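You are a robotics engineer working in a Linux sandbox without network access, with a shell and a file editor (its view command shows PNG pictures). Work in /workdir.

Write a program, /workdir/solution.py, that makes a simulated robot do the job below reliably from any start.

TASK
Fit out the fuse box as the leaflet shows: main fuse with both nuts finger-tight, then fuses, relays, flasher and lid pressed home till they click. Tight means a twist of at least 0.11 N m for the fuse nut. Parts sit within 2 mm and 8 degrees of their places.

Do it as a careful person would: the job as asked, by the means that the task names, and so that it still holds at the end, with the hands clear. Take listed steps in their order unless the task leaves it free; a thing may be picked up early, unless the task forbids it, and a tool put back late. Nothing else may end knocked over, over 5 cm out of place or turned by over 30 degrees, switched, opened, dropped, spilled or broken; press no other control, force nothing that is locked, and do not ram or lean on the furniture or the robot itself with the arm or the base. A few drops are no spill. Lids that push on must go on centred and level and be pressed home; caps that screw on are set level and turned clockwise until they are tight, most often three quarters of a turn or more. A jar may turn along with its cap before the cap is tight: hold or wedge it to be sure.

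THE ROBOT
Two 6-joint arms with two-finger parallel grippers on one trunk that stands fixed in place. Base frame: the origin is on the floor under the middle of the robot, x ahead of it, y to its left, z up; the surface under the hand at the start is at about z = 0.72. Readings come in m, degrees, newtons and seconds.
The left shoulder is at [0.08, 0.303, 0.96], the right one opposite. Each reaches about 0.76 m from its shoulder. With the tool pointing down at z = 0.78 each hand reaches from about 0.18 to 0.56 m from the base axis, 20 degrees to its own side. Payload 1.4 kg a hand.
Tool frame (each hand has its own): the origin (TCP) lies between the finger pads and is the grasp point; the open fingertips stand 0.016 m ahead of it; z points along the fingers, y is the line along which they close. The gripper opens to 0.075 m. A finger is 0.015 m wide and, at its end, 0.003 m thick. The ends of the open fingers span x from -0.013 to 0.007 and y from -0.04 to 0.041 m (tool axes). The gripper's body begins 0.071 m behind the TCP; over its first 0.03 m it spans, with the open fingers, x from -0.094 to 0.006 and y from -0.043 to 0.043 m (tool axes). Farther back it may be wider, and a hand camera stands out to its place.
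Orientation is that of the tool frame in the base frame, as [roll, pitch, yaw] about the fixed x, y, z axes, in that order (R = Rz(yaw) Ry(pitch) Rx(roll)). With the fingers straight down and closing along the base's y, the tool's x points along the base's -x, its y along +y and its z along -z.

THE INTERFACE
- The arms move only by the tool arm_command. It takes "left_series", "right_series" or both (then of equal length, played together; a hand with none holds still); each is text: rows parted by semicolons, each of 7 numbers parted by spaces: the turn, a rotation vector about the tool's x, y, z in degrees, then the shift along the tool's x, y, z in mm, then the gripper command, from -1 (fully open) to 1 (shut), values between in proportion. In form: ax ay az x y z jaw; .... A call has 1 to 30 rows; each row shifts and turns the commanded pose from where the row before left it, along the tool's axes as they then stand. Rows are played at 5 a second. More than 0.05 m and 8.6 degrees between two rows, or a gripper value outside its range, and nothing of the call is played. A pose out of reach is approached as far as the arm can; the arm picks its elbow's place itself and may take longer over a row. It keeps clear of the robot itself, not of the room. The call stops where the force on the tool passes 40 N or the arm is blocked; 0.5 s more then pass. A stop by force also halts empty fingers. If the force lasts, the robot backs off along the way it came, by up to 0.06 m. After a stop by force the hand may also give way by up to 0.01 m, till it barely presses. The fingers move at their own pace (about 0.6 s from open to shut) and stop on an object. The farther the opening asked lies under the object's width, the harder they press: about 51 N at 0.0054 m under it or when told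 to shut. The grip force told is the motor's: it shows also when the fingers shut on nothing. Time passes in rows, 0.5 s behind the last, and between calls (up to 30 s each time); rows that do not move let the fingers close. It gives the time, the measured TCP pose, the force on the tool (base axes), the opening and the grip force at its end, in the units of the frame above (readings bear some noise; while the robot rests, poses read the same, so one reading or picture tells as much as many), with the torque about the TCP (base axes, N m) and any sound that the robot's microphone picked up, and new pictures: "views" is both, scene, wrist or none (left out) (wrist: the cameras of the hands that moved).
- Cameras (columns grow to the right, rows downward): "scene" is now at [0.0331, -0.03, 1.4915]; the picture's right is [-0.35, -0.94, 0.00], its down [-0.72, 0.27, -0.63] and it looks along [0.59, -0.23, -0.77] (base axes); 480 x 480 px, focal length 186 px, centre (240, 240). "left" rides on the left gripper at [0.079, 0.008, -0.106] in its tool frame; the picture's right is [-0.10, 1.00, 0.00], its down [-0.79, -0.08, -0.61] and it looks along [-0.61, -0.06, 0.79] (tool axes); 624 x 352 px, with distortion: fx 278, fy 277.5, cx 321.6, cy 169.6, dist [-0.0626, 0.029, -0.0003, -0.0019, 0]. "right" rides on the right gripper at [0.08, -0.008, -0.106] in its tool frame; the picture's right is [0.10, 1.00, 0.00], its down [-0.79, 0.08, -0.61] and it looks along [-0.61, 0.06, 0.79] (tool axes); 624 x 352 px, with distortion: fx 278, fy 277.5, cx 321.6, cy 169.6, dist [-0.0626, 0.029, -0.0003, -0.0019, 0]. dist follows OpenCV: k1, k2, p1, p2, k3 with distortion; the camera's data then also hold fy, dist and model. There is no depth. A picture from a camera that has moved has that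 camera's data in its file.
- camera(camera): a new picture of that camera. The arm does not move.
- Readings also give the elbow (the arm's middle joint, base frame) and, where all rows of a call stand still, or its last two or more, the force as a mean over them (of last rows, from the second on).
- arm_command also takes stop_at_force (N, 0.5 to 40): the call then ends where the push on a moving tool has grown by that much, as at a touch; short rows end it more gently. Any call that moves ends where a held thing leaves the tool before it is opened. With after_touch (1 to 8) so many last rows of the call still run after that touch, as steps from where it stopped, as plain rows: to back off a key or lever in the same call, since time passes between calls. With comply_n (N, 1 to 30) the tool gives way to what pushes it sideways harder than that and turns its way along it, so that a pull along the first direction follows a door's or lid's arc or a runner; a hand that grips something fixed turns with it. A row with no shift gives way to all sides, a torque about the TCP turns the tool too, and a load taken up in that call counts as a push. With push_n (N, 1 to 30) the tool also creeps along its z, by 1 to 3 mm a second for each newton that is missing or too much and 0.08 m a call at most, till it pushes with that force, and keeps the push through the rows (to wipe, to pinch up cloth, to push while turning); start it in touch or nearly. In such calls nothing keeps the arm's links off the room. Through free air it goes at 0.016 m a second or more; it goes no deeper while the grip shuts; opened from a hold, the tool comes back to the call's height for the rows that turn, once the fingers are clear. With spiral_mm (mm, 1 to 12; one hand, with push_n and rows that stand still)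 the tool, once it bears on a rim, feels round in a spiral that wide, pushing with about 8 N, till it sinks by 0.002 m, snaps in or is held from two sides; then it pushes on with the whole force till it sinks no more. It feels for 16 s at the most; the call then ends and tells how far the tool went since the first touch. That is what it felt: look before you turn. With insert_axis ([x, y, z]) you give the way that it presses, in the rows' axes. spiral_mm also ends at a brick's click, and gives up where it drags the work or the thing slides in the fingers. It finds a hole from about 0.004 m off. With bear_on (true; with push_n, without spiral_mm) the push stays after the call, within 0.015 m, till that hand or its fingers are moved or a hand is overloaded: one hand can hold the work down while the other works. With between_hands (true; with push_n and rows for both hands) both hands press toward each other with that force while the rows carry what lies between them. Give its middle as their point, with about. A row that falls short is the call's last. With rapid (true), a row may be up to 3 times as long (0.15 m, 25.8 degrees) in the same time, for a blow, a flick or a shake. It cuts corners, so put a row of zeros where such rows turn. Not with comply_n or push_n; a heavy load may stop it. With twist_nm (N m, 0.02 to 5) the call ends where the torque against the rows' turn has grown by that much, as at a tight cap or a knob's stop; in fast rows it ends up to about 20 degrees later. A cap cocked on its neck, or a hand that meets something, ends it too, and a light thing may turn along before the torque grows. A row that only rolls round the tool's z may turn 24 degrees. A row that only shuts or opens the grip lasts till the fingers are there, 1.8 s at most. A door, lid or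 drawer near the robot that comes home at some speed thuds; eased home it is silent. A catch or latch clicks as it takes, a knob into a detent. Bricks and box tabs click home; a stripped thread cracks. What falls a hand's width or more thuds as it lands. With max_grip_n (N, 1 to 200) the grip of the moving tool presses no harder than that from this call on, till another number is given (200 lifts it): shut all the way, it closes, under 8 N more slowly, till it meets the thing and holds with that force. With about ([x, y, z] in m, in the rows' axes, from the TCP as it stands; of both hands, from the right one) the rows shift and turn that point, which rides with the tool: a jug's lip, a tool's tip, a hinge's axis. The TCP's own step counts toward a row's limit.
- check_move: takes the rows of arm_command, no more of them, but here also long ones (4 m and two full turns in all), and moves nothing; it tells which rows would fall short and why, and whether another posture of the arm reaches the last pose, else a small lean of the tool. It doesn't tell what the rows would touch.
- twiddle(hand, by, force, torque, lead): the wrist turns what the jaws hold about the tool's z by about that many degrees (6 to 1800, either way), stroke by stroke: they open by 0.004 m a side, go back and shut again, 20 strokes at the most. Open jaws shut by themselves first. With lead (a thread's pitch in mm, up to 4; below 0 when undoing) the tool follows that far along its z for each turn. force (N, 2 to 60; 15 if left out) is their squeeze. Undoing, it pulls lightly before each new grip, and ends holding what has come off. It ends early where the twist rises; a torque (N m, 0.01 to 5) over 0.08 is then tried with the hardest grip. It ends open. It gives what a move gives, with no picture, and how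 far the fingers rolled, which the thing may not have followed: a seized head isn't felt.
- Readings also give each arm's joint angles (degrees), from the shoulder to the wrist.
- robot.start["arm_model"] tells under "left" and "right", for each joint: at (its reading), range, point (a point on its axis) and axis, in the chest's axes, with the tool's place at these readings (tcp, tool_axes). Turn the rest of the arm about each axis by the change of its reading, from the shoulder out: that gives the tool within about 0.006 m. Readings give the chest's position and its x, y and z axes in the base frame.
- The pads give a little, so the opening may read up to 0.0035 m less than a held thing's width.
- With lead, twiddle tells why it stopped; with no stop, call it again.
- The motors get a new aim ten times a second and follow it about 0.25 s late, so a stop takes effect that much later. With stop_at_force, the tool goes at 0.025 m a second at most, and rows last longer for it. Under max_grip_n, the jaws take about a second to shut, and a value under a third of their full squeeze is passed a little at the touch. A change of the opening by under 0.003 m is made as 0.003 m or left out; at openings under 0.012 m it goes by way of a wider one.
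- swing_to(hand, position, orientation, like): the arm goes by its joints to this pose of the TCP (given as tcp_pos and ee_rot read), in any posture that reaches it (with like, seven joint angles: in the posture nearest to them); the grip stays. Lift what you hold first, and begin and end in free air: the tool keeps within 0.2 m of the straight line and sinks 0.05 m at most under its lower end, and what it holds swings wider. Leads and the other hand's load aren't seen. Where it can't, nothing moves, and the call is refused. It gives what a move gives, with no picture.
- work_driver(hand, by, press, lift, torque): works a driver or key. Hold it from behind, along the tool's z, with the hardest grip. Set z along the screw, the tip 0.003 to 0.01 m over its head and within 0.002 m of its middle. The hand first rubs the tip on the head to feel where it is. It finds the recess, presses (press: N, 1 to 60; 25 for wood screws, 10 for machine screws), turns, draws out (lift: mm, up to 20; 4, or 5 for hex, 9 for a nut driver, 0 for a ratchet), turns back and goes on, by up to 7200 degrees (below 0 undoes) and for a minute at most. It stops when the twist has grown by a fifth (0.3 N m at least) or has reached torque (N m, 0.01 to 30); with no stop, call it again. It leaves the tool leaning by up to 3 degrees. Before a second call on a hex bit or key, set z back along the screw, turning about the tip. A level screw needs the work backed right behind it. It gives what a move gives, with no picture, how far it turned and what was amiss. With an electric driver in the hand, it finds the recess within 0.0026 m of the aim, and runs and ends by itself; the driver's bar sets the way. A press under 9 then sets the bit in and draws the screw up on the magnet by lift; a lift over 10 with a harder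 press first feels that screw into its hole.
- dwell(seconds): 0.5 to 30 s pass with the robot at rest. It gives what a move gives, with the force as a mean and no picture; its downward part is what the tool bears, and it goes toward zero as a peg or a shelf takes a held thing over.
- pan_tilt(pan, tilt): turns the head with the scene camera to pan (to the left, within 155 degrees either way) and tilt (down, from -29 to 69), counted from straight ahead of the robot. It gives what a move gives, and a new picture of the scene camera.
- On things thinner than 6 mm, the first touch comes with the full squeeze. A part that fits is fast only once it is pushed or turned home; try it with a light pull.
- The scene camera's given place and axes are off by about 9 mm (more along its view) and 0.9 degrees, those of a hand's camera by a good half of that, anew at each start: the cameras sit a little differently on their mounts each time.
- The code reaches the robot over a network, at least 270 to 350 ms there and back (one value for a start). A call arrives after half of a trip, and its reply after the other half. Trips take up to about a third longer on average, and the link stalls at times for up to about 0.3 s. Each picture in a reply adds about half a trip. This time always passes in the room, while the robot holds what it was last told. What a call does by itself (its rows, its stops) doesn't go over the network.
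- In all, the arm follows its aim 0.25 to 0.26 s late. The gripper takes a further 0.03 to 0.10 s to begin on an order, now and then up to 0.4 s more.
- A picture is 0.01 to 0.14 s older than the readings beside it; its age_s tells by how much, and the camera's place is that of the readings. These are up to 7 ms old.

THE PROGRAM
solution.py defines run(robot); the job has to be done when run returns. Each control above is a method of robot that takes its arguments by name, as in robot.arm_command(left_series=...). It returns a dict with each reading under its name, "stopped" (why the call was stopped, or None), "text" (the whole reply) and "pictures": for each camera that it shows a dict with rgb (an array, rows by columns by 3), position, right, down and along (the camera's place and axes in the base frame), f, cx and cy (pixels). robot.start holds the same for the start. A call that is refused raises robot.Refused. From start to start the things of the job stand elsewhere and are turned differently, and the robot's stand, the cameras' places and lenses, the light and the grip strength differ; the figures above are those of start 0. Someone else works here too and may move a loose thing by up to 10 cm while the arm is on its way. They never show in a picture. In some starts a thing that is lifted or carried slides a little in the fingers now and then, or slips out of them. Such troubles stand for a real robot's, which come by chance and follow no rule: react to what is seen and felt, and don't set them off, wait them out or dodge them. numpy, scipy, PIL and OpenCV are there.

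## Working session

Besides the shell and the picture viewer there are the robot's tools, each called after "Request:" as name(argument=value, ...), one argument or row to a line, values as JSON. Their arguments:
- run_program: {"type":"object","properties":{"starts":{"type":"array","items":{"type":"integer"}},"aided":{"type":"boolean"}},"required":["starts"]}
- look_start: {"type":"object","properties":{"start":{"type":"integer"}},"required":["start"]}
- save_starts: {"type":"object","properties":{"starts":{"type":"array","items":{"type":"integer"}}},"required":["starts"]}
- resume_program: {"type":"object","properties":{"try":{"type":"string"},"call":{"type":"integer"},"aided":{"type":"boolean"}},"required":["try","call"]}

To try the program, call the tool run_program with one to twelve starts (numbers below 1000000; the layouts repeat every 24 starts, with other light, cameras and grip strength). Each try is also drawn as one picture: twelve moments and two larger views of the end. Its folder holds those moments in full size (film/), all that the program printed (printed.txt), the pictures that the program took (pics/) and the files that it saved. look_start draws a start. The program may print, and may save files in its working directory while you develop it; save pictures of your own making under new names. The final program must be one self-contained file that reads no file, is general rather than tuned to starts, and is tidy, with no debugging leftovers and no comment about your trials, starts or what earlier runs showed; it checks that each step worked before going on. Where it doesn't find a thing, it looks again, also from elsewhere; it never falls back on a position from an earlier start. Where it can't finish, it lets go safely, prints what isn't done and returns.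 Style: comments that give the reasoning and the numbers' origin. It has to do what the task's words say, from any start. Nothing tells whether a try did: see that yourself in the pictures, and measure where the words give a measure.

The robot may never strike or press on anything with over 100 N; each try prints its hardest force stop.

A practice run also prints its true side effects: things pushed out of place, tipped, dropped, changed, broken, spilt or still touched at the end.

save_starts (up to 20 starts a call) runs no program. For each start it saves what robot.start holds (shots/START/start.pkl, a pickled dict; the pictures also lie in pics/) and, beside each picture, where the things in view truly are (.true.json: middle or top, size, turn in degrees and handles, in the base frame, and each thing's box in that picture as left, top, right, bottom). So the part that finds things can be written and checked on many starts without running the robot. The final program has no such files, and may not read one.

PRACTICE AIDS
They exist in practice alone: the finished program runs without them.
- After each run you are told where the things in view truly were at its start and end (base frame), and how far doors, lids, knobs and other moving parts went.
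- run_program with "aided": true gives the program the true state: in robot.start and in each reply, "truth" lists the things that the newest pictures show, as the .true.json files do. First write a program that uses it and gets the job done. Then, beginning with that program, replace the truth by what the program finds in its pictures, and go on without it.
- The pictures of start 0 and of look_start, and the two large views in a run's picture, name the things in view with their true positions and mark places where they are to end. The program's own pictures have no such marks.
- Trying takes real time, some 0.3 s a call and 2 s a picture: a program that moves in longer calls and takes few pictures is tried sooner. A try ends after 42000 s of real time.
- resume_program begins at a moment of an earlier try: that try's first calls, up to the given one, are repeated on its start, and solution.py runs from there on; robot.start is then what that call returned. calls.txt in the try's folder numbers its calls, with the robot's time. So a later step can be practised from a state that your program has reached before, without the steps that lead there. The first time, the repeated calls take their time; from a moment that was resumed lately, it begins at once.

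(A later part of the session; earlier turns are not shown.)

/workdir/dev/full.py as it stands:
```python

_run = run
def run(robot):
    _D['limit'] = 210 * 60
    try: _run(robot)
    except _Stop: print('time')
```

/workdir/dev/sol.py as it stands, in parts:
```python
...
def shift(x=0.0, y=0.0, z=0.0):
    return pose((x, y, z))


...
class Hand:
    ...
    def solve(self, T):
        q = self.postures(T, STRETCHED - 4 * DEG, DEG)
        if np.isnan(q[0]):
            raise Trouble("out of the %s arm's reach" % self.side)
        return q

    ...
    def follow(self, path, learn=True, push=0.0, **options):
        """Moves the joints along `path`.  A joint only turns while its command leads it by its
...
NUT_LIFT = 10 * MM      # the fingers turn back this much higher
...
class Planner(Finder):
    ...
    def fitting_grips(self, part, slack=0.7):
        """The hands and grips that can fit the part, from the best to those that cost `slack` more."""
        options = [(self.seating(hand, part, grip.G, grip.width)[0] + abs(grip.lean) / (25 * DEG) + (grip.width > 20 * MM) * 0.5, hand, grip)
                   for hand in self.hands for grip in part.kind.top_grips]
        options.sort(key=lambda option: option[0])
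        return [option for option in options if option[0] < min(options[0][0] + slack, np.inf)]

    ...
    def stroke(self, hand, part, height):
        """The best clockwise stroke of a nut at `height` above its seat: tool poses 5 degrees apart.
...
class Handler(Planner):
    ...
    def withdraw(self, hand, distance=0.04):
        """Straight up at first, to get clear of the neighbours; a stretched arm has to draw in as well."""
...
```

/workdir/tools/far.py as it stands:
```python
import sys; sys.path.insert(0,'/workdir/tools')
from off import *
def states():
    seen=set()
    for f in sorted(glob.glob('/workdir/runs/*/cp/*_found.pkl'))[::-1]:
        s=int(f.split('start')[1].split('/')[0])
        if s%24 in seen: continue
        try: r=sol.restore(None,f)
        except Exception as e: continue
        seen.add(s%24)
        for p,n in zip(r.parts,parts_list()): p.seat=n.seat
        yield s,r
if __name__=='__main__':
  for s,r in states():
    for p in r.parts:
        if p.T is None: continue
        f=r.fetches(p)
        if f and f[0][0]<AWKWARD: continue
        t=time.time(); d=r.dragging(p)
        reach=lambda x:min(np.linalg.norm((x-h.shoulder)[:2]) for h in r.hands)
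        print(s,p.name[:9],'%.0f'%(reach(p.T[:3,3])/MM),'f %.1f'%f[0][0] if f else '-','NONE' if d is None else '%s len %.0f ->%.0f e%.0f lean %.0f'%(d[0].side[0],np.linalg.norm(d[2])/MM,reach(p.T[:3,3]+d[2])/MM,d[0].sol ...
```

```bash
cd /workdir; tools/ed dev/full.py <<'E'
sub('s7','def stroke(self, hand, part, height):','def stroke(self, hand, part, height, slipped=None):',
'''In the end a deep grip counts most.
''','''In the end a deep grip counts most.
        A stroke from the pose `slipped` may have met a tight nut's corners, so this one begins between them.
''',
'''                value[~(ends[first]''','''                if slipped is not None:
                    value *= 0.55 - 0.45 * np.cos(6 * np.arccos((T[first, :3, 1] @ slipped[:3, 1]).clip(-1, 1)))
                value[~(ends[first]''')
sub('s9','''poses passed, and whether it held still.  The wrist''','''poses passed, and whether it held still (None if the fingers slipped off).  The wrist''',
'''                return path[:k], False
''','''                return path[:k], None
''','hand, held = self.fitting_grips(part)[0][1], 0','hand, held, slipped = self.fitting_grips(part)[0][1], 0, None','self.stroke(hand, part, height)','self.stroke(hand, part, height, slipped)',
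'''            held = 0 if sixths else held + stuck
''','''            held, slipped = 0 if sixths else held + bool(stuck), path[0] if stuck is None else None
''',
'''            hand.follow([hand.solve(shift(z=NUT_LIFT) @ T) for T in [path[-1], *path[:0:-3], path[0]]])
''','''            if slipped is None:
                hand.follow([hand.solve(shift(z=NUT_LIFT) @ T) for T in [path[-1], *path[:0:-3], path[0]]])
            else:        # both fingers may be on one side of the stud
                self.withdraw(hand, 0.025)
''')
E
grep -n -A3 "def turn_nut" src/s9_fit.py; tools/l 048_start52 570 620 "box|settled" 105 | sed 's/^\[\([0-9]*\) [0-9]* [0-9]*\]/\1/' | head -24;  tools/l 050_start59 0 2000 "box|settled" 105 | grep -B7 "RESULT.*nut" | sed 's/^\[\([0-9]*\) [0-9]* [0-9]*\]/\1/'
```

```text
156:    def turn_nut(self, hand, path, step):
157-        """Grips the nut at the first pose and turns it to the last, `step` poses at a time.  Returns the
158-        poses passed, and whether it held still (None if the fingers slipped off).  The wrist lags by a degree for 0.17 N m, and by up to
159-        0.9 degrees from its own friction."""
577 OFF the nut 5 0.0 stopped in row 5 (left hand): the held thing left the tool; the commande
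579 stroke 2220 45 [26.87 41.65 107.5 -8.64 58.26 -37.78] [23.9 65.74 55.89 62.83 44.42 -100.5
588 OFF the nut 5 0.0 stopped in row 5 (left hand): the held thing left the tool; the commande
590 stroke 2220 45 [26.87 41.65 107.5 -8.64 58.26 -37.78] [23.9 65.74 55.89 62.83 44.42 -100.5
599 OFF the nut 5 0.0 stopped in row 5 (left hand): the held thing left the tool; the commande
601 stroke 2220 45 [26.87 41.65 107.5 -8.64 58.26 -37.78] [23.9 65.74 55.89 62.83 44.42 -100.5
608 OFF the nut 5 0.0 stopped in row 5 (left hand): the held thing left the tool; the commande
610 stroke 2220 45 [26.87 41.65 107.5 -8.64 58.26 -37.78] [23.9 65.74 55.89 62.83 44.42 -100.5
616 OFF the nut 5 0.0 stopped in row 5 (left hand): the held thing left the tool; the commande
618 stroke 2220 45 [26.87 41.65 107.5 -8.64 58.26 -37.78] [23.9 65.74 55.89 62.83 44.42 -100.5
866 turn 35 0.0122 1.64 [-0.9 0.4 0.3] 0.15 
868 stroke 2160 45 [17.05 46.29 99.69 -8.45 58.13 -28.76] [13.04 70.43 46.39 60.43 38.6 -88.22
881 turn 5 0.0139 0.93 [0.1 1.4 1.8] 0.05 
882 turn 15 0.0134 0.65 [-1.3 0.1 0.3] 0.0 
883 turn 25 0.0125 0.06 [-3.8 -0.8 -0.7] -0.08 
884 turn 35 0.0122 1.44 [-2.9 -0.5 1.5] 0.19 
885 turn 45 0.0125 1.63 [-2.1 0.5 1.8] 0.2 
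889 RESULT left nut
--
1678 turn 25 0.0139 0.19 [-0.9 0.3 2 ] -0.05 
1679 turn 35 0.0132 -0.32 [4 -1.2 2 ] -0.08 
1680 turn 45 0.0127 -0.54 [1.7 -0.5 1.6] -0.08 
1682 stroke 2460 45 [24.76 51.4 84.76 4.97 69.41 -20.97] [20.5 70.71 43.05 53.31 47.8 -72.26]
1701 turn 5 0.0134 1.22 [-0.5 1.1 2.2] 0.11 
1703 stroke 2460 45 [24.76 51.4 84.76 4.97 69.41 -20.97] [20.5 70.71 43.05 53.31 47.8 -72.26]
1718 turn 5 0.0132 1.45 [-1.1 1.1 1.6] 0.11 
1722 RESULT right nut
```

```bash
cd /workdir; tools/ed dev/full.py <<'E'
sub('s9','''slipped off).  The wrist lags by a degree for 0.17 N m, and by up to
        0.9 degrees''','''slipped off).  The wrist lags by a degree
        for 0.17 N m, and by up to 0.9 degrees''')
E
timeout 200 python3 tools/dry.py 22 10 | cut -c1-300; cat dev/full.py
```

```text
_run = run
def run(robot):
    _D['limit'] = 210 * 60
    try: _run(robot)
    except _Stop: print('time')
```

```bash
cd /workdir; (timeout 250 python3 tools/dry.py 11 20 > /tmp/d0.txt 2>&1 &); timeout 250 python3 tools/dry.py 9 16 2>&1 | cut -c1-400; sleep 15; cut -c1-400 /tmp/d0.txt
```

```text
16 53s [] 1 r0 S225/180/175/50; 2 r-15 S225/225/175/45
9 75s [] g15 drag80; 1 l30 lay1 l0 S180/180/180/60 18s; 2 l0 S180/180/180/50; 9 r40 lay0 l-20 lay0 r0
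20 69s [] g16 drag100 15s; 1 r0 S180/180/180/50; 2 l15 lay1 r0 S180/180/180/50
```

Request:
run_program(
  starts=[70,90,71,48,58,60,62,67],
)

```text
start 70: the program ran to its end; ended at 4549 s after 2187 calls; force stops 0; side effects: none; picture: runs/055_start70/film.png
truly, at the start (base frame, m): main fuse middle [0.224, 0.024, 0.726], turned 57.0 degrees; ten amp fuse middle [0.57, -0.251, 0.722], turned -32.0 degrees; fifteen amp fuse middle [0.338, -0.022, 0.722], turned -140.0 degrees; twenty amp fuse middle [0.475, -0.465, 0.722], turned -148.0 degrees; ten amp fuse middle [0.595, -0.095, 0.722], turned 60.0 degrees; thirty amp fuse middle [0.633, -0.113, 0.722], turned 119.0 degrees; fifteen amp fuse middle [0.571, 0.006, 0.722], turned -166.0 degrees; five amp fuse middle [0.342, -0.103, 0.722], turned 107.0 degrees; twenty amp fuse middle [0.433, -0.514, 0.722], turned -10.0 degrees; horn relay middle [0.569, -0.302, 0.734], turned -109.0 degrees; fan relay middle [0.305, -0.159, 0.734], turned 149.0 degrees; pump relay middle [0.281, -0.348, 0.734], turned -21.0 degrees; flasher unit middle [0.203, -0.16, 0.734], turned -82.0 degrees; cartridge fuse middle [0.558, -0.155, 0.726], turned -124.0 degrees; fuse nut middle [0.273, -0.033, 0.725], turned -172.0 degrees; fuse nut middle [0.314, 0.028, 0.725], turned 15.0 degrees
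truly, at the end (base frame, m): main fuse middle [0.449, -0.109, 0.757], turned 82.0 degrees; ten amp fuse middle [0.414, -0.049, 0.751], turned 81.0 degrees; fifteen amp fuse middle [0.408, -0.089, 0.751], turned 81.0 degrees; twenty amp fuse middle [0.401, -0.128, 0.751], turned 81.0 degrees; ten amp fuse middle [0.424, 0.01, 0.751], turned -99.0 degrees; thirty amp fuse middle [0.411, -0.069, 0.751], turned 81.0 degrees; fifteen amp fuse middle [0.42, -0.01, 0.751], turned 81.0 degrees; five amp fuse middle [0.404, -0.108, 0.751], turned 81.0 degrees; twenty amp fuse middle [0.417, -0.029, 0.751], turned 81.0 degrees; horn relay middle [0.51, -0.004, 0.755], turned -99.0 degrees; fan relay middle [0.502, -0.05, 0.755], turned -99.0 degrees; pump relay middle [0.495, -0.097, 0.755], turned -100.0 degrees; flasher unit middle [0.488, -0.142, 0.756], turned 84.0 degrees; cartridge fuse middle [0.468, 0.007, 0.747], turned -99.0 degrees; cartridge fuse middle [0.462, -0.03, 0.747], turned -99.0 degrees; fuse nut middle [0.453, -0.084, 0.758], turned 50.0 degrees
The fuse box is fitted out.

start 90: the program ran to its end; ended at 6239 s after 2974 calls; force stops 1, the hardest at 40 N; side effects: none; picture: runs/055_start90/film.png
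truly, at the start (base frame, m): main fuse middle [0.247, 0.086, 0.726], turned 18.0 degrees; ten amp fuse middle [0.69, 0.168, 0.722], turned 16.0 degrees; fifteen amp fuse middle [0.655, 0.092, 0.722], turned 23.0 degrees; twenty amp fuse middle [0.729, 0.094, 0.722], turned -153.0 degrees; ten amp fuse middle [0.72, -0.011, 0.722], turned -135.0 degrees; thirty amp fuse middle [0.505, 0.116, 0.727], turned -50.0 degrees; fifteen amp fuse middle [0.507, 0.097, 0.722], turned 60.0 degrees; five amp fuse middle [0.339, -0.009, 0.722], turned 12.0 degrees; twenty amp fuse middle [0.364, -0.082, 0.722], turned -170.0 degrees; horn relay middle [0.613, 0.202, 0.734], turned -125.0 degrees; fan relay middle [0.277, 0.04, 0.734], turned -108.0 degrees; pump relay middle [0.508, 0.248, 0.734], turned 11.0 degrees; flasher unit middle [0.353, 0.078, 0.734], turned -55.0 degrees; cartridge fuse middle [0.441, -0.114, 0.726], turned -134.0 degrees; cartridge fuse middle [0.692, 0.018, 0.726], turned 86.0 degrees; fuse nut middle [0.373, 0.038, 0.725], turned 146.0 degrees
truly, at the end (base frame, m): main fuse middle [0.426, 0.16, 0.757], turned -60.0 degrees; ten amp fuse middle [0.331, 0.236, 0.751], turned -60.0 degrees; fifteen amp fuse middle [0.381, 0.15, 0.751], turned -60.0 degrees; twenty amp fuse middle [0.351, 0.201, 0.751], turned -60.0 degrees; ten amp fuse middle [0.361, 0.184, 0.751], turned -60.0 degrees; thirty amp fuse middle [0.371, 0.167, 0.751], turned -60.0 degrees; fifteen amp fuse middle [0.341, 0.219, 0.751], turned -60.0 degrees; five amp fuse middle [0.391, 0.132, 0.751], turned -60.0 degrees; twenty amp fuse middle [0.401, 0.115, 0.751], turned -60.0 degrees; horn relay middle [0.406, 0.28, 0.755], turned -60.0 degrees; fan relay middle [0.429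, 0.239, 0.755], turned -60.0 degrees; pump relay middle [0.453, 0.198, 0.755], turned -60.0 degrees; flasher unit middle [0.476, 0.159, 0.756], turned -62.0 degrees; cartridge fuse middle [0.366, 0.262, 0.747], turned 120.0 degrees; cartridge fuse middle [0.386, 0.229, 0.747], turned 121.0 degrees; fuse nut middle [0.413, 0.182, 0.758], turned 91.0 degrees
The fuse box is fitted out.

start 71: the program crashed; ended at 10915 s after 4954 calls; force stops 0; side effects: none; picture: runs/055_start71/film.png
truly, at the start (base frame, m): main fuse middle [0.301, 0.059, 0.726], turned -132.0 degrees; ten amp fuse middle [0.478, -0.374, 0.739], turned 13.0 degrees; fifteen amp fuse middle [0.396, -0.464, 0.722], turned 49.0 degrees; twenty amp fuse middle [0.677, -0.311, 0.722], turned 1.0 degrees; ten amp fuse middle [0.669, -0.123, 0.722], turned -98.0 degrees; thirty amp fuse middle [0.368, -0.101, 0.722], turned -70.0 degrees; fifteen amp fuse middle [0.276, -0.352, 0.722], turned -159.0 degrees; five amp fuse middle [0.46, -0.199, 0.722], turned 135.0 degrees; twenty amp fuse middle [0.534, -0.159, 0.729], turned -144.0 degrees; horn relay middle [0.29, -0.131, 0.734], turned -68.0 degrees; fan relay middle [0.585, -0.166, 0.734], turned -179.0 degrees; pump relay middle [0.595, -0.054, 0.734], turned 87.0 degrees; flasher unit middle [0.356, -0.293, 0.734], turned -135.0 degrees; cartridge fuse middle [0.421, -0.359, 0.726], turned 124.0 degrees; cartridge fuse middle [0.716, -0.182, 0.726], turned -158.0 degrees; fuse nut middle [0.554, 0.089, 0.725], turned -52.0 degrees
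truly, at the end (base frame, m): main fuse middle [0.484, -0.101, 0.757], turned -77.0 degrees; ten amp fuse middle [0.429, -0.059, 0.751], turned -77.0 degrees; fifteen amp fuse middle [0.42, -0.02, 0.751], turned -77.0 degrees; twenty amp fuse middle [0.425, -0.04, 0.751], turned 103.0 degrees; ten amp fuse middle [0.416, -0.001, 0.751], turned -77.0 degrees; thirty amp fuse middle [0.434, -0.078, 0.751], turned -77.0 degrees; fifteen amp fuse middle [0.438, -0.098, 0.751], turned 103.0 degrees; five amp fuse middle [0.443, -0.118, 0.751], turned 103.0 degrees; twenty amp fuse middle [0.457, -0.211, 0.723], turned -70.0 degrees; horn relay middle [0.5, 0.019, 0.755], turned -77.0 degrees; fan relay middle [0.511, -0.027, 0.755], turned -76.0 degrees; pump relay middle [0.522, -0.072, 0.755], turned -76.0 degrees; flasher unit middle [0.532, -0.117, 0.756], turned -78.0 degrees; cartridge fuse middle [0.457, 0.013, 0.748], turned -77.0 degrees; cartridge fuse middle [0.466, -0.024, 0.747], turned -76.0 degrees; fuse nut middle [0.478, -0.076, 0.758], turned 138.0 degrees
Traceback (most recent call last):
  File "solution.py", line 2672, in run
    try: _run(robot)
         ~~~~^^^^^^^
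  File "solution.py", line 2598, in run
    fitter.fit_all()
    ~~~~~~~~~~~~~~^^
  File "solution.py", line 2591, in fit_all
    self.persist(self.fit, part, 5)
    ~~~~~~~~~~~~^^^^^^^^^^^^^^^^^^^
  File "solution.py", line 2534, in persist
    return step(part)
  File "solution.py", line 2563, in fit
    self.place(self.bring(part))
               ~~~~~~~~~~^^^^^^
  File "solution.py", line 2284, in bring
    way = self.direct(part, fitting)
  File "solution.py", line 1890, in direct
    options = [(cost + extra, hand, grip, opening) for cost, hand, grip in self.ways(part, part.kind.up(part.T), fitting)
                                                                                           ~~~~~~~~~~~~^^^^^^^^
  File "solution.py", line 867, in up
    return normals[(normals @ T[2, :3]).argmax()].round(6)
                              ~^^^^^^^
TypeError: 'NoneType' object is not subscriptable

start 48: the program ran to its end; ended at 6018 s after 2841 calls; force stops 0; side effects: none; picture: runs/055_start48/film.png
truly, at the start (base frame, m): main fuse middle [0.423, 0.042, 0.726], turned 75.0 degrees; ten amp fuse middle [0.687, -0.377, 0.722], turned -41.0 degrees; fifteen amp fuse middle [0.418, -0.273, 0.722], turned -97.0 degrees; ten amp fuse middle [0.311, -0.423, 0.722], turned 39.0 degrees; thirty amp fuse middle [0.712, -0.108, 0.722], turned -74.0 degrees; fifteen amp fuse middle [0.568, -0.592, 0.722], turned 131.0 degrees; five amp fuse middle [0.674, -0.088, 0.722], turned 121.0 degrees; twenty amp fuse middle [0.314, -0.214, 0.722], turned -153.0 degrees; horn relay middle [0.728, -0.453, 0.734], turned 116.0 degrees; fan relay middle [0.699, -0.28, 0.734], turned -164.0 degrees; pump relay middle [0.415, -0.172, 0.734], turned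 -63.0 degrees; flasher unit middle [0.475, -0.566, 0.734], turned -99.0 degrees; cartridge fuse middle [0.368, -0.269, 0.726], turned 63.0 degrees; cartridge fuse middle [0.677, -0.597, 0.726], turned 82.0 degrees; fuse nut middle [0.445, -0.114, 0.725], turned -123.0 degrees; fuse nut middle [0.503, -0.306, 0.725], turned -139.0 degrees
truly, at the end (base frame, m): main fuse middle [0.545, -0.228, 0.757], turned 80.0 degrees; ten amp fuse middle [0.51, -0.168, 0.751], turned 80.0 degrees; fifteen amp fuse middle [0.517, -0.129, 0.751], turned 80.0 degrees; twenty amp fuse middle [0.496, -0.247, 0.751], turned 80.0 degrees; ten amp fuse middle [0.52, -0.109, 0.751], turned 80.0 degrees; thirty amp fuse middle [0.507, -0.188, 0.751], turned 80.0 degrees; fifteen amp fuse middle [0.503, -0.207, 0.751], turned 80.0 degrees; five amp fuse middle [0.5, -0.227, 0.751], turned 80.0 degrees; twenty amp fuse middle [0.514, -0.148, 0.751], turned 80.0 degrees; horn relay middle [0.606, -0.124, 0.755], turned -101.0 degrees; fan relay middle [0.598, -0.17, 0.755], turned -100.0 degrees; pump relay middle [0.59, -0.217, 0.755], turned -100.0 degrees; flasher unit middle [0.582, -0.262, 0.756], turned -102.0 degrees; cartridge fuse middle [0.565, -0.113, 0.748], turned -101.0 degrees; cartridge fuse middle [0.558, -0.15, 0.747], turned -101.0 degrees; fuse nut middle [0.549, -0.203, 0.758], turned -146.0 degrees
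The fuse box is fitted out.

start 58: the program ran to its end; ended at 5716 s after 2581 calls; force stops 1, the hardest at 40 N; side effects: none; picture: runs/055_start58/film.png
truly, at the start (base frame, m): main fuse middle [0.422, 0.164, 0.726], turned 2.0 degrees; ten amp fuse middle [0.281, -0.294, 0.722], turned -150.0 degrees; fifteen amp fuse middle [0.376, 0.018, 0.722], turned -173.0 degrees; twenty amp fuse middle [0.379, -0.297, 0.722], turned 146.0 degrees; ten amp fuse middle [0.646, -0.134, 0.722], turned -70.0 degrees; thirty amp fuse middle [0.494, -0.154, 0.722], turned 67.0 degrees; fifteen amp fuse middle [0.526, -0.134, 0.73], turned 159.0 degrees; five amp fuse middle [0.403, -0.111, 0.722], turned 71.0 degrees; twenty amp fuse middle [0.292, -0.023, 0.722], turned -80.0 degrees; horn relay middle [0.695, -0.232, 0.734], turned -118.0 degrees; fan relay middle [0.57, -0.453, 0.734], turned -119.0 degrees; pump relay middle [0.353, -0.169, 0.734], turned 3.0 degrees; flasher unit middle [0.322, -0.213, 0.734], turned 148.0 degrees; cartridge fuse middle [0.253, -0.359, 0.726], turned 123.0 degrees; cartridge fuse middle [0.611, -0.026, 0.726], turned 17.0 degrees; fuse nut middle [0.585, 0.208, 0.725], turned 173.0 degrees
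truly, at the end (base frame, m): main fuse middle [0.493, -0.063, 0.757], turned -96.0 degrees; ten amp fuse middle [0.46, 0.055, 0.751], turned -96.0 degrees; fifteen amp fuse middle [0.45, -0.045, 0.751], turned 84.0 degrees; twenty amp fuse middle [0.446, -0.084, 0.751], turned 84.0 degrees; ten amp fuse middle [0.454, -0.005, 0.751], turned -96.0 degrees; thirty amp fuse middle [0.453, -0.025, 0.751], turned 84.0 degrees; fifteen amp fuse middle [0.458, 0.035, 0.751], turned -96.0 degrees; five amp fuse middle [0.448, -0.065, 0.751], turned 84.0 degrees; twenty amp fuse middle [0.457, 0.015, 0.751], turned -96.0 degrees; horn relay middle [0.547, 0.046, 0.755], turned -96.0 degrees; fan relay middle [0.542, -0.001, 0.755], turned -96.0 degrees; pump relay middle [0.538, -0.047, 0.755], turned -96.0 degrees; flasher unit middle [0.533, -0.093, 0.756], turned 87.0 degrees; cartridge fuse middle [0.504, 0.055, 0.747], turned -96.0 degrees; cartridge fuse middle [0.501, 0.017, 0.747], turned -96.0 degrees; fuse nut middle [0.491, -0.087, 0.758], turned -86.0 degrees
The fuse box is fitted out.

start 60: the program ran to its end; ended at 8939 s after 4256 calls; force stops 0; side effects: none; picture: runs/055_start60/film.png
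truly, at the start (base frame, m): main fuse middle [0.539, 0.206, 0.726], turned 22.0 degrees; ten amp fuse middle [0.317, -0.158, 0.722], turned 65.0 degrees; fifteen amp fuse middle [0.675, -0.315, 0.722], turned -158.0 degrees; twenty amp fuse middle [0.48, 0.077, 0.722], turned 140.0 degrees; ten amp fuse middle [0.479, 0.032, 0.722], turned 174.0 degrees; thirty amp fuse middle [0.404, 0.074, 0.722], turned -160.0 degrees; fifteen amp fuse middle [0.69, -0.41, 0.722], turned -9.0 degrees; five amp fuse middle [0.344, -0.219, 0.722], turned 79.0 degrees; twenty amp fuse middle [0.393, -0.404, 0.722], turned 65.0 degrees; horn relay middle [0.42, -0.037, 0.734], turned 60.0 degrees; fan relay middle [0.764, -0.31, 0.734], turned -35.0 degrees; pump relay middle [0.736, 0.055, 0.734], turned 80.0 degrees; flasher unit middle [0.34, -0.289, 0.734], turned -89.0 degrees; cartridge fuse middle [0.398, -0.288, 0.726], turned 83.0 degrees; fuse nut middle [0.459, -0.073, 0.725], turned -160.0 degrees; fuse box lid middle [0.716, 0.219, 0.749], turned 144.0 degrees
truly, at the end (base frame, m): main fuse middle [0.586, -0.078, 0.757], turned -105.0 degrees; ten amp fuse middle [0.557, -0.015, 0.751], turned -105.0 degrees; fifteen amp fuse middle [0.547, -0.053, 0.751], turned 75.0 degrees; twenty amp fuse middle [0.562, 0.004, 0.751], turned -105.0 degrees; ten amp fuse middle [0.572, 0.043, 0.751], turned -105.0 degrees; thirty amp fuse middle [0.552, -0.034, 0.751], turned 75.0 degrees; fifteen amp fuse middle [0.567, 0.024, 0.751], turned -105.0 degrees; five amp fuse middle [0.542, -0.073, 0.751], turned -105.0 degrees; twenty amp fuse middle [0.537, -0.092, 0.751], turned 75.0 degrees; horn relay middle [0.656, 0.021, 0.755], turned -105.0 degrees; fan relay middle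 [0.644, -0.024, 0.755], turned -105.0 degrees; pump relay middle [0.737, 0.018, 0.734], turned 103.0 degrees; flasher unit middle [0.621, -0.114, 0.756], turned -102.0 degrees; cartridge fuse middle [0.32, -0.002, 0.726], turned 45.0 degrees; fuse box lid middle [0.458, 0.339, 0.749], turned -105.0 degrees; fuse block middle [0.542, -0.285, 0.728], turned -105.0 degrees
The flasher was not found.
Not done: 30 A cartridge, pump relay, lid

start 62: the program ran to its end; ended at 5444 s after 2589 calls; force stops 0; side effects: none; picture: runs/055_start62/film.png
truly, at the start (base frame, m): main fuse middle [0.333, 0.08, 0.726], turned -50.0 degrees; ten amp fuse middle [0.586, -0.444, 0.722], turned 81.0 degrees; fifteen amp fuse middle [0.351, -0.243, 0.722], turned 98.0 degrees; twenty amp fuse middle [0.323, -0.435, 0.722], turned -143.0 degrees; ten amp fuse middle [0.359, -0.364, 0.722], turned -154.0 degrees; thirty amp fuse middle [0.631, -0.439, 0.722], turned 154.0 degrees; fifteen amp fuse middle [0.661, -0.121, 0.722], turned 5.0 degrees; five amp fuse middle [0.601, -0.357, 0.722], turned 22.0 degrees; twenty amp fuse middle [0.603, -0.181, 0.722], turned -48.0 degrees; horn relay middle [0.308, -0.212, 0.734], turned -86.0 degrees; fan relay middle [0.439, -0.208, 0.737], turned -95.0 degrees; pump relay middle [0.631, -0.261, 0.734], turned -97.0 degrees; flasher unit middle [0.272, -0.346, 0.734], turned 89.0 degrees; cartridge fuse middle [0.603, -0.131, 0.726], turned -109.0 degrees; cartridge fuse middle [0.343, -0.017, 0.726], turned -57.0 degrees; fuse nut middle [0.309, 0.185, 0.725], turned 128.0 degrees
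truly, at the end (base frame, m): main fuse middle [0.493, -0.131, 0.757], turned -95.0 degrees; ten amp fuse middle [0.454, -0.074, 0.751], turned 85.0 degrees; fifteen amp fuse middle [0.458, -0.034, 0.751], turned -95.0 degrees; ten amp fuse middle [0.459, -0.014, 0.751], turned 85.0 degrees; thirty amp fuse middle [0.452, -0.094, 0.751], turned 85.0 degrees; fifteen amp fuse middle [0.45, -0.114, 0.751], turned 85.0 degrees; twenty amp fuse middle [0.456, -0.054, 0.751], turned 85.0 degrees; horn relay middle [0.546, -0.022, 0.755], turned -95.0 degrees; fan relay middle [0.542, -0.069, 0.755], turned -95.0 degrees; pump relay middle [0.537, -0.116, 0.755], turned -95.0 degrees; flasher unit middle [0.533, -0.161, 0.756], turned 85.0 degrees; cartridge fuse middle [0.503, -0.014, 0.747], turned -95.0 degrees; cartridge fuse middle [0.5, -0.052, 0.747], turned -95.0 degrees; fuse box lid middle [0.497, -0.088, 0.772], turned 85.0 degrees; fuse block middle [0.484, -0.343, 0.728], turned -95.0 degrees; long lead boot middle [0.527, 0.519, 0.728], turned -5.0 degrees
The fuse box is fitted out.

start 67: the program ran to its end; ended at 5476 s after 2576 calls; force stops 0; side effects: none; picture: runs/055_start67/film.png
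truly, at the start (base frame, m): main fuse middle [0.439, 0.184, 0.726], turned -123.0 degrees; ten amp fuse middle [0.355, -0.168, 0.722], turned 13.0 degrees; twenty amp fuse middle [0.47, -0.179, 0.73], turned -10.0 degrees; ten amp fuse middle [0.375, -0.099, 0.722], turned -147.0 degrees; thirty amp fuse middle [0.408, -0.182, 0.722], turned 172.0 degrees; fifteen amp fuse middle [0.427, -0.134, 0.722], turned -130.0 degrees; five amp fuse middle [0.3, -0.295, 0.722], turned 164.0 degrees; twenty amp fuse middle [0.643, -0.188, 0.722], turned 89.0 degrees; horn relay middle [0.652, -0.402, 0.734], turned 152.0 degrees; fan relay middle [0.4, -0.015, 0.734], turned 173.0 degrees; pump relay middle [0.374, -0.383, 0.734], turned 45.0 degrees; flasher unit middle [0.272, -0.126, 0.734], turned 119.0 degrees; cartridge fuse middle [0.506, -0.476, 0.726], turned 95.0 degrees; cartridge fuse middle [0.656, -0.137, 0.726], turned 35.0 degrees; fuse nut middle [0.678, -0.001, 0.725], turned -171.0 degrees; fuse nut middle [0.662, -0.08, 0.725], turned -40.0 degrees
truly, at the end (base frame, m): main fuse middle [0.52, -0.117, 0.757], turned -100.0 degrees; ten amp fuse middle [0.487, -0.057, 0.751], turned 80.0 degrees; fifteen amp fuse middle [0.479, -0.096, 0.751], turned 80.0 degrees; twenty amp fuse middle [0.491, -0.037, 0.751], turned 80.0 degrees; ten amp fuse middle [0.498, 0.002, 0.751], turned -101.0 degrees; thirty amp fuse middle [0.483, -0.076, 0.751], turned 80.0 degrees; fifteen amp fuse middle [0.494, -0.017, 0.751], turned 80.0 degrees; five amp fuse middle [0.476, -0.116, 0.751], turned 80.0 degrees; horn relay middle [0.583, -0.013, 0.755], turned -101.0 degrees; fan relay middle [0.575, -0.06, 0.755], turned -101.0 degrees; pump relay middle [0.566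, -0.106, 0.755], turned -101.0 degrees; flasher unit middle [0.558, -0.151, 0.756], turned 80.0 degrees; cartridge fuse middle [0.542, -0.002, 0.747], turned -101.0 degrees; fuse box lid middle [0.528, -0.075, 0.772], turned 80.0 degrees; fuse block middle [0.493, -0.327, 0.728], turned -100.0 degrees
The fuse box is fitted out.
```

```bash
cd /workdir; tools/st 055 | cut -c1-2600
```

```text
== start48 t=6007: survey drag(40c 80) found(0.92 X) drag(horn 90) found(0.62 -Y) drag(b5 40) found(0.84 Y) drag(b5 85) found(0.90 Y) drag(b7 100) found(0.81 Y) drag(b7 100) found(0.55 Y) drag(b8 50) found(0.67 Y) rZ/X10 MAIN@663; rZ/Y0 NUTL@948; rZ/X30 layZ rZ/Y0 NUTR@1238; rX/Y0 layX lX/Y0 30C@1341; rX/Y40 layX lX/Y0 40C@1444; r-Y/Z40 lay-Y l-Y/X0 HORN@1555; r-Y/X50 lay-Y l-Y/X0 FAN@1658; r-Y/X0 lay-Y l-Y/X0 PUMP@1752; rX/Y15 layX lX/Y0 FLASHER@1862; rY/X0 layY lY/X0 B1@1963; rY/X0 layY lY/X0 B2@2067; rY/X0 layY lY/X0 B3@2167; rY/X40t12 layY found(0.83 Y) lY/X0 B4@2278; rY/X30t25 layY found(0.93 Y) lY/X0 B5@2399; rY/X30 layY lY/X0 B6@2498; rY/X30 layY lY/X0 B7@2599; rY/Z40 layY lY/X0 B8@2703; lZ/X50 layZ rZ/Y20 [2738 v766 !lid or block is not where it was] found(0.67 Z) rZ/Y20 LID@2810;
== start58 t=5705: survey drag(b2 10) found(0.89 Y) [279 v87 !no grip can lift b2] found(0.89 Y) drag(b2 60) found(0.52 Y) [317 v97 !no grip can lift b2] rY/Z50t12 layY found(0.90 Y) [357 v103 !no grip can lift b5] found(0.94 Y) [374 v107 !no grip can lift b5] lZ/X0 layZ rZ/X20 MAIN@449; lZ/Y30 NUTL@746; lZ/X15 layZ rZ/X0 NUTR@1049; rX/Y-20 layX rX/Y0 30C@1142; lX/Y50 layX rX/Y0 40C@1244; r-Y/Z50 lay-Y r-Y/X0 HORN@1347; r-Y/Z30 lay-Y r-Y/X0 FAN@1444; r-Y/X0 PUMP@1516; lX/Y-30 FLASHER@1590; rY/X0 [1670 v467 !b1 did not click] layZ found(0.92 Y) rY/X0 B1@1763; [1763 v490 !no grip can lift b2] found(0.98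 Y) [1780 v494 !no grip can lift b2] found(0.90 Y) [1796 v498 !no grip can lift b2] found(0.92 Y) [1812 v502 !no grip can lift b2] found(0.90 Y) [1828 v506 !no grip can lift b2] rY/X0 B3@1905; rY/Z40 layY found(0.93 Y) rY/X0 B4@2020; [2020 v557 !no grip can lift b5] found(0.94 Y) rY/Z30 layY found(0.94 Y) lY/X0 B5@2153; lY/X0 B6@2234; lY/X0 B7@2303; rY/X50 layY lY/X0 B8@2395; [2395 v671 !no grip can lift b2] found(0.84 Y) rY/X0 B2@2496; lZ/Y30 LID@2555;
== start60 t=8926: survey drag(40c 85) found(0.93 X) drag(fan 100) found(0.85 -Y) drag(pump 40) found(0.76 -Y) lZ/X50 layZ [381 v104 !no grip can lift pump] found(0.81 -Y) [402 v109 !no grip can lift pump] lZ/X15 layZ rZ/X48 MAIN@492; rZ/X40 NUTL@1167; lZ/X15 layZ rZ/Y30 NUTR@1725; rX/Y0 layX rX/Y0 [1784 v620 !30c is held wrong way round] layX found(0.85 X) rX/Y0 [1845 v630 !30c is held wrong way round] layX found(0.92 X) rX/Y0 [1900 v640 !30c is held wrong way round] layX found(0.84 X) rX/Y0 [1957 v650 !30c is held wrong way round] layX found(0.92 X) rX/Y0 [2022 v660 !30c is held wrong way round] layX rX/Z40 layX rX/Y0 40C@2133; r-Y/X0 HORN@2220; r-Y/X40 lay-Y r-Y/X0 FAN@2346; [2346 v770 !no grip can lift pump] found(0.76 -Y) [2367 v775 !no grip can lift pump] found(0.80 -Y) [2388 v780 !no grip can lift pump] found(0.81 -Y) [2409 v785 !no grip can lift pump] found(0.81 -Y) [2430 v790 !no grip can lift pump] rY/X0 layY lY/X0 [2595 v849 !flasher did not click] layZ NOTFOUND lY/X15 layY rY/X0 B1@3092; rY/X40 layY rY/X0 B2@3202; lY/X12 B3@3276; rY/X0 [3280 v1048 !b4 or block is not where it was] found(0.57 Y) rY/Z0t-38 layY found(0.92 Y) rY/X0 B4@3411; lY/X0 B5@3482; rY/X40 layY lY/X0 B6@3580; rY/X-15 B7@3658; rY/X0 layY lY/X0 B8@3752; rX/Y0 [3778 v1191 !30c is held wrong way round] layX found(0.91 X) rX/Y0 [3844 v1201 !30c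 is held wrong way round] layX found(0.89 X) rX/Y0 [3902 v1211 !30c is held wrong way round] layX found(0.90 X) rX/Y0 [3961 v1221 !30c is held wrong way round] layX found(0.87 X) rX/Y0 [4015 v1231 !30c is held wrong way round] layX [4030 v1231 !no grip can lift pump] found(0.76 -Y) [4050 v1236 !no grip can lift pump] found(0.81 -Y) [4071 v1241 !no grip can lift pump] found(0.80 -Y) [4092 v1246 !no grip can lift pump] found(0.81 -Y) [4113 v1251 !no grip can lift pump] rY/X0
== start62 t=5434: survey rY/X40t38 layY found(0.91 Y) rZ/X0 MAIN@339; lZ/Y0 layZ rZ/Y0 NUTL@633; lZ/Y0 layZ rZ/Y0 NUTR@993; rX/Y30 layX lX/Y0 lX/Y0 lX/Y0 30C@1101; lX/Y0 40C@1179; r-Y/X0 HORN@1253; r-Y/X15 lay-Y l-Y/X0 [1321 v376 !fan is held wrong way round] lay-X found(0.75 -Y) l-Y/X0 [1384 v386 !fan is held wrong way round] lay-X found(0.75 -Y) l-Y/X0 FAN@1492; r-Y/Z30 lay-Y l-Y/X0 [1530 v418 !pump or block is not where it was] found(0.72 -Y) l-Y/X0 PUMP@1633; rY/X-20 layY lY/X0 FLASHER@1733; rY/X12 B1@1806; rY/X0 [1811 v496 !b2 or block is not where it was] found(0.92 Y) rY/X0 B2@1899; rY/Z30 layY lY/X0 B3@1997; rY/Z30 layY lY/X0 B4@2099; rY/X30 layY lY/X0 B5@2202; lY/X-20 layY lY/X0 B6@2297; rY/X30 layY lY/X0 B7@2386; rY/X0 layY lY/X0 B8@2476; lZ/X15 layZ rZ/X20 LID@2565;
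== start67 t=5465: survey drag(nutL 85) found(0.80 Z) drag(nutL 75) found(0.93 Z) lZ/X0 layZ rZ/X10 MAIN@363; lZ/Y40 layZ rZ/X0 NUTL@672; rZ/X50t-12 layZ found(0.79 Z) rZ/Y0 NUTR@1000; rX/Y0 layX lX/Y0 30C@1100; rX/Z40 layX lX/Y0 40C@1203; r-Y/X40 lay-Y l-Y/X0 HORN@1300; r-Y/X0 lay-Y l-Y/X0 FAN@1401; r-Y/X0 lay-Y l-Y/X0 PUMP@1494; lY/X15 layY lY/X0 FLASHER@1594; rY/X0 B1@1663; rY/Z-20 layY lY/X0 B2@1802; drag(b3 90) found(0.75 Y) rY/Z0t-38 [1858 v513 !b3 slipped from fingers] found(0.68 Y) rY/X30 layY lY/X0 B3@1967; rY/X0 layY lY/X0 B4@2073; rY/X0 layY lY/X0 B5@2163; rY/X40 layY lY/X0 B6@2271; rY/X0 layY lY/X0 B7@2370; rY/Z30 layY lY/X0 B8@2470; lZ/Y0 layZ rZ/X20 LID@2549;
== start70 t=4539: survey lZ/X-20 layZ rZ/X0 MAIN@322; rZ/Y0 NUTL@585; rZ/Y0 NUTR@825; rX/Y12 30C@896; rX/Y12 40C@978; r-Y/X0 HORN@1053; r-Y/X0 FAN@1134; r-Y/X-20 lay-Y l-Y/X0 PUMP@1255; rY/X-20 layY lY/X0 FLASHER@1349; rY/X30 layY rY/X0 B1@1442; rY/X30 layY lY/X0 B2@1538; rY/X0 layY lY/X0 B3@1646; rY/X15 layY lY/X0 B4@1738; rY/Z30 layY lY/X0 B5@1837; lY/X0 B6@1908; lY/X12 B7@1992; rY/X0 layY lY/X0 B8@2076; lZ/X30 layZ rZ/X20 LID@2163;
== start71 t=10915: survey drag(40c 70) found(0.95 X) rZ/X0 MAIN@468; lZ/X30 layZ rZ/Y0 NUTL@933; lZ/Y0 layZ rZ/Y0 [1852 v591 !nutR does not tighten] NUTR@2332; rX/Y0 layX rX/Y0 30C@2420; rX/Z30 layX lX/Y0 40C@2524; r-Y/X0 HORN@2597; r-Y/Z-20 lay-Y l-Y/X0 FAN@2698; r-Y/Z30 lay-Y l-Y/X0 PUMP@2797; rY/X0 layY lY/X0 [2822 v869 !flasher or block is not where it was] found(0.56 -Y) l-Y/X0 FLASHER@2916; rY/Z40t25 [2930 v897 !fingers missed b1] found(0.89 Y) rY/Z40 layY rY/X0 B1@3053; rY/X0 B2@3123; rY/X40 layY lY/X0 B3@3214; rZ/X0 [3238 v983 !block came up as well] found(0.68 Z) rZ/Y0 [3269 v989 !right arm was stopped: stopped in row 11 (right hand): held] found(0.71 Z) rZ/X0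 layZ found(0.42 X) lX/Y0 [3592 v1124 !b4 did not go in] layZ found(0.35 X) lX/Y0 [3851 v1231 !b4 did not go in] layZ found(0.89 Y) lY/X0 B4@3953; rY/X0 layY lY/X0 [4014 v1268 !b5 slipped from fingers] found(0.95 Y) lY/X0 layY lY/X0 B5@4122; rY/Z0 layY lY/X0 B6@4210; [4210 v1319 !no grip can lift b7] found(0.85 Y) rY/X40 [4230 v1324 !b7 or block is not where it was] found(0.86 Y) rY/X40 [4274 v1330 !fingers missed b7] found(0.89 Y) rY/X15 layY lY/X0 B7@4380; [4380 v1358 !no grip can lift b8] found(0.64 X) drag(b8 35) found(0.70 X) [4422 v1368 !no grip can lift b8] found(0.79 X) drag(b8 80) found(0.74 X) drag(b8 60) found(0.60 X) [4484 v1384 !no grip can lift b8] found(0.79 X) drag(b8 60) found(0.71 X) [4524 v1394 !no grip can lift b8] found(0.74 X) drag(b8 60) found(0.60 X) drag(b8 60) found(0.66 X) drag(b8 75) found(0.74 X) drag(b8 60) found(0.68 X) drag(b8 30) NOTFOUND
== start90 t=6230: survey drag(40c 100) found(0.96 X) drag(b1 45) found(0.89 Y) drag(b3 100) found(0.85 Y) drag(b4 60) found(0.81 Y) drag(b4 65) found(0.85 Y) lZ/X-15 MAIN@731; lZ/Y-37 layZ lZ/X0 NUTL@1027; lZ/Y0 NUTR@1441; rX/Y0 [1482 v460 !left hand missed 30c] layX found(0.80 X) rX/Y0 30C@1579; lX/Y30 layX rX/Y0 40C@1678; l-Y/X40 lay-Y r-Y/X0 HORN@1771; l-Y/X0 lay-Y r-Y/X0 FAN@1863; l-Y/X0 [1882 v558 !left arm was stopped: stopped in row 8 (left hand): held thi] found(0.72 -Y) l-Y/X0 lay-Y r-Y/X0 PUMP@2006; rY/X12 FLASHER@2082; lY/X40 layY rY/X0 B1@2174; lY/Z30t12 layY found(0.92 Y) rY/X0 B2@2280; lY/Z50 layY found(0.83 Y) rY/X0 B3@2383; lY/Z40 layY found(0.76 Y) rY/X0 B4@2501; lY/X50 layY rY/X0 B5@2604; lY/Z50 layY found(0.86 Y) rY/X12 B6@2728; lY/X0 layY rY/X0 B7@2820; rY/X0 B8@2890; lZ/X0 LID@2945;
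```

```bash
cd /workdir; tools/l 055_start60 0 1910 "xxx" 125 | grep "print pink\|wrong way\|OTHERW" | head -30; tools/sv 6 055_start60:614:630
```

```text
[177 58 382] print pink 0.060 0.060
[249 81 555] print pink 0.060 0.008
[1729 614 3622] print pink 0.060 0.005
[1759 616 3680] print pink 0.125 0.005
[1784 620 3734] print pink -0.000 0.060
[1784 620 3734] TROUBLE the 30 A cartridge is held the wrong way round 
[1808 623 3787] print pink 0.060 0.060
[1815 625 3807] print pink 0.008 0.143
[1819 626 3815] print pink 0.129 0.060
[1845 630 3863] print pink 0.007 0.060
[1845 630 3863] TROUBLE the 30 A cartridge is held the wrong way round 
[1868 633 3914] print pink 0.060 0.060
[1874 635 3930] print pink 0.143 -0.015
[1879 636 3944] print pink 0.111 0.060
[1900 640 3986] print pink 0.004 0.060
[1900 640 3986] TROUBLE the 30 A cartridge is held the wrong way round 
```

View /workdir/pics/a.png

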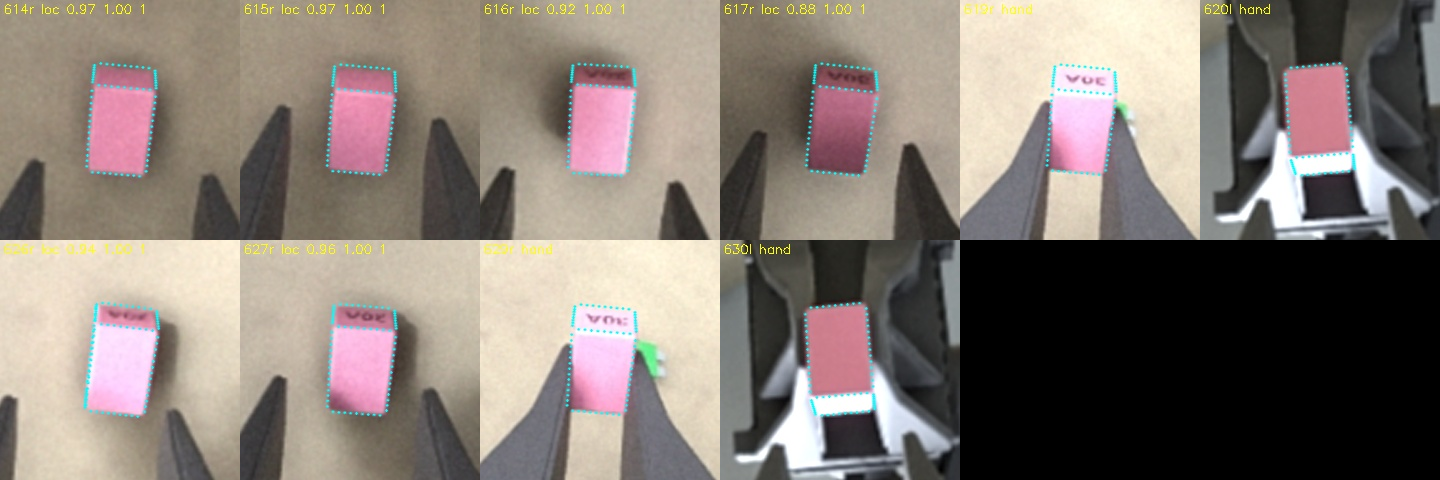

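```bash
cd /workdir; tools/l 055_start62 1250 1500 "xxx" 125 | grep "print blue\|wrong way\|OTHERW\|MEET" | head -30; tools/sv 6 055_start62:372:376 055_start62:382:386 055_start62:392:398; grep -h -B1 "wrong way" runs/0[345]*/log.txt | grep print | cut -c1-70 | head -30; grep -l "wrong way" runs/0[345]*/log.txt
```

```text
[1288 372 2866] print blue [0.15 -0.02 -0.02 -0 ]
[1307 373 2897] MEET [0.37 0.1 0.83] [-0.25 -0.31 -0.92] [0.25 0.89 -0.37] [0 1 0] 20
[1321 376 2926] print blue [0.09 0.1 0.01 0.01]
[1321 376 2926] TROUBLE the fan relay is held the wrong way round 
[1359 382 3024] print blue [0.22 -0.02 -0.01 -0 ]
[1370 383 3042] MEET [0.37 0.1 0.83] [-0.25 -0.32 -0.91] [0.25 0.89 -0.37] [0 1 0] 20
[1384 386 3077] print blue [0.1 0.11 0.02 0.01]
[1384 386 3077] TROUBLE the fan relay is held the wrong way round 
[1419 392 3170] print blue [0.2 -0.02 -0.02 -0 ]
[1432 393 3191] MEET [0.37 0.1 0.83] [-0.25 -0.32 -0.92] [0.25 0.89 -0.37] [0 1 0] 20
[1445 396 3225] print blue [0.1 0.08 0.01 0.01]
[1428 439 3062] print blue [0.   0.01 0.01 0.01]
[1599 433 3480] print flasher -33.0 0.51590055
[1784 620 3734] print pink -0.000 0.060
[1845 630 3863] print pink 0.007 0.060
[1900 640 3986] print pink 0.004 0.060
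[1957 650 4110] print pink 0.001 0.060
[2022 660 4260] print pink 0.004 0.060
[3778 1191 7836] print pink 0.016 0.060
[3844 1201 7987] print pink 0.008 0.060
[3902 1211 8125] print pink 0.001 0.060
[3961 1221 8265] print pink 0.003 0.060
[4015 1231 8384] print pink 0.012 0.060
[1321 376 2926] print blue [0.09 0.1  0.01 0.01]
[1384 386 3077] print blue [0.1  0.11 0.02 0.01]
runs/048_start45/log.txt
runs/048_start56/log.txt
runs/055_start60/log.txt
runs/055_start62/log.txt
```

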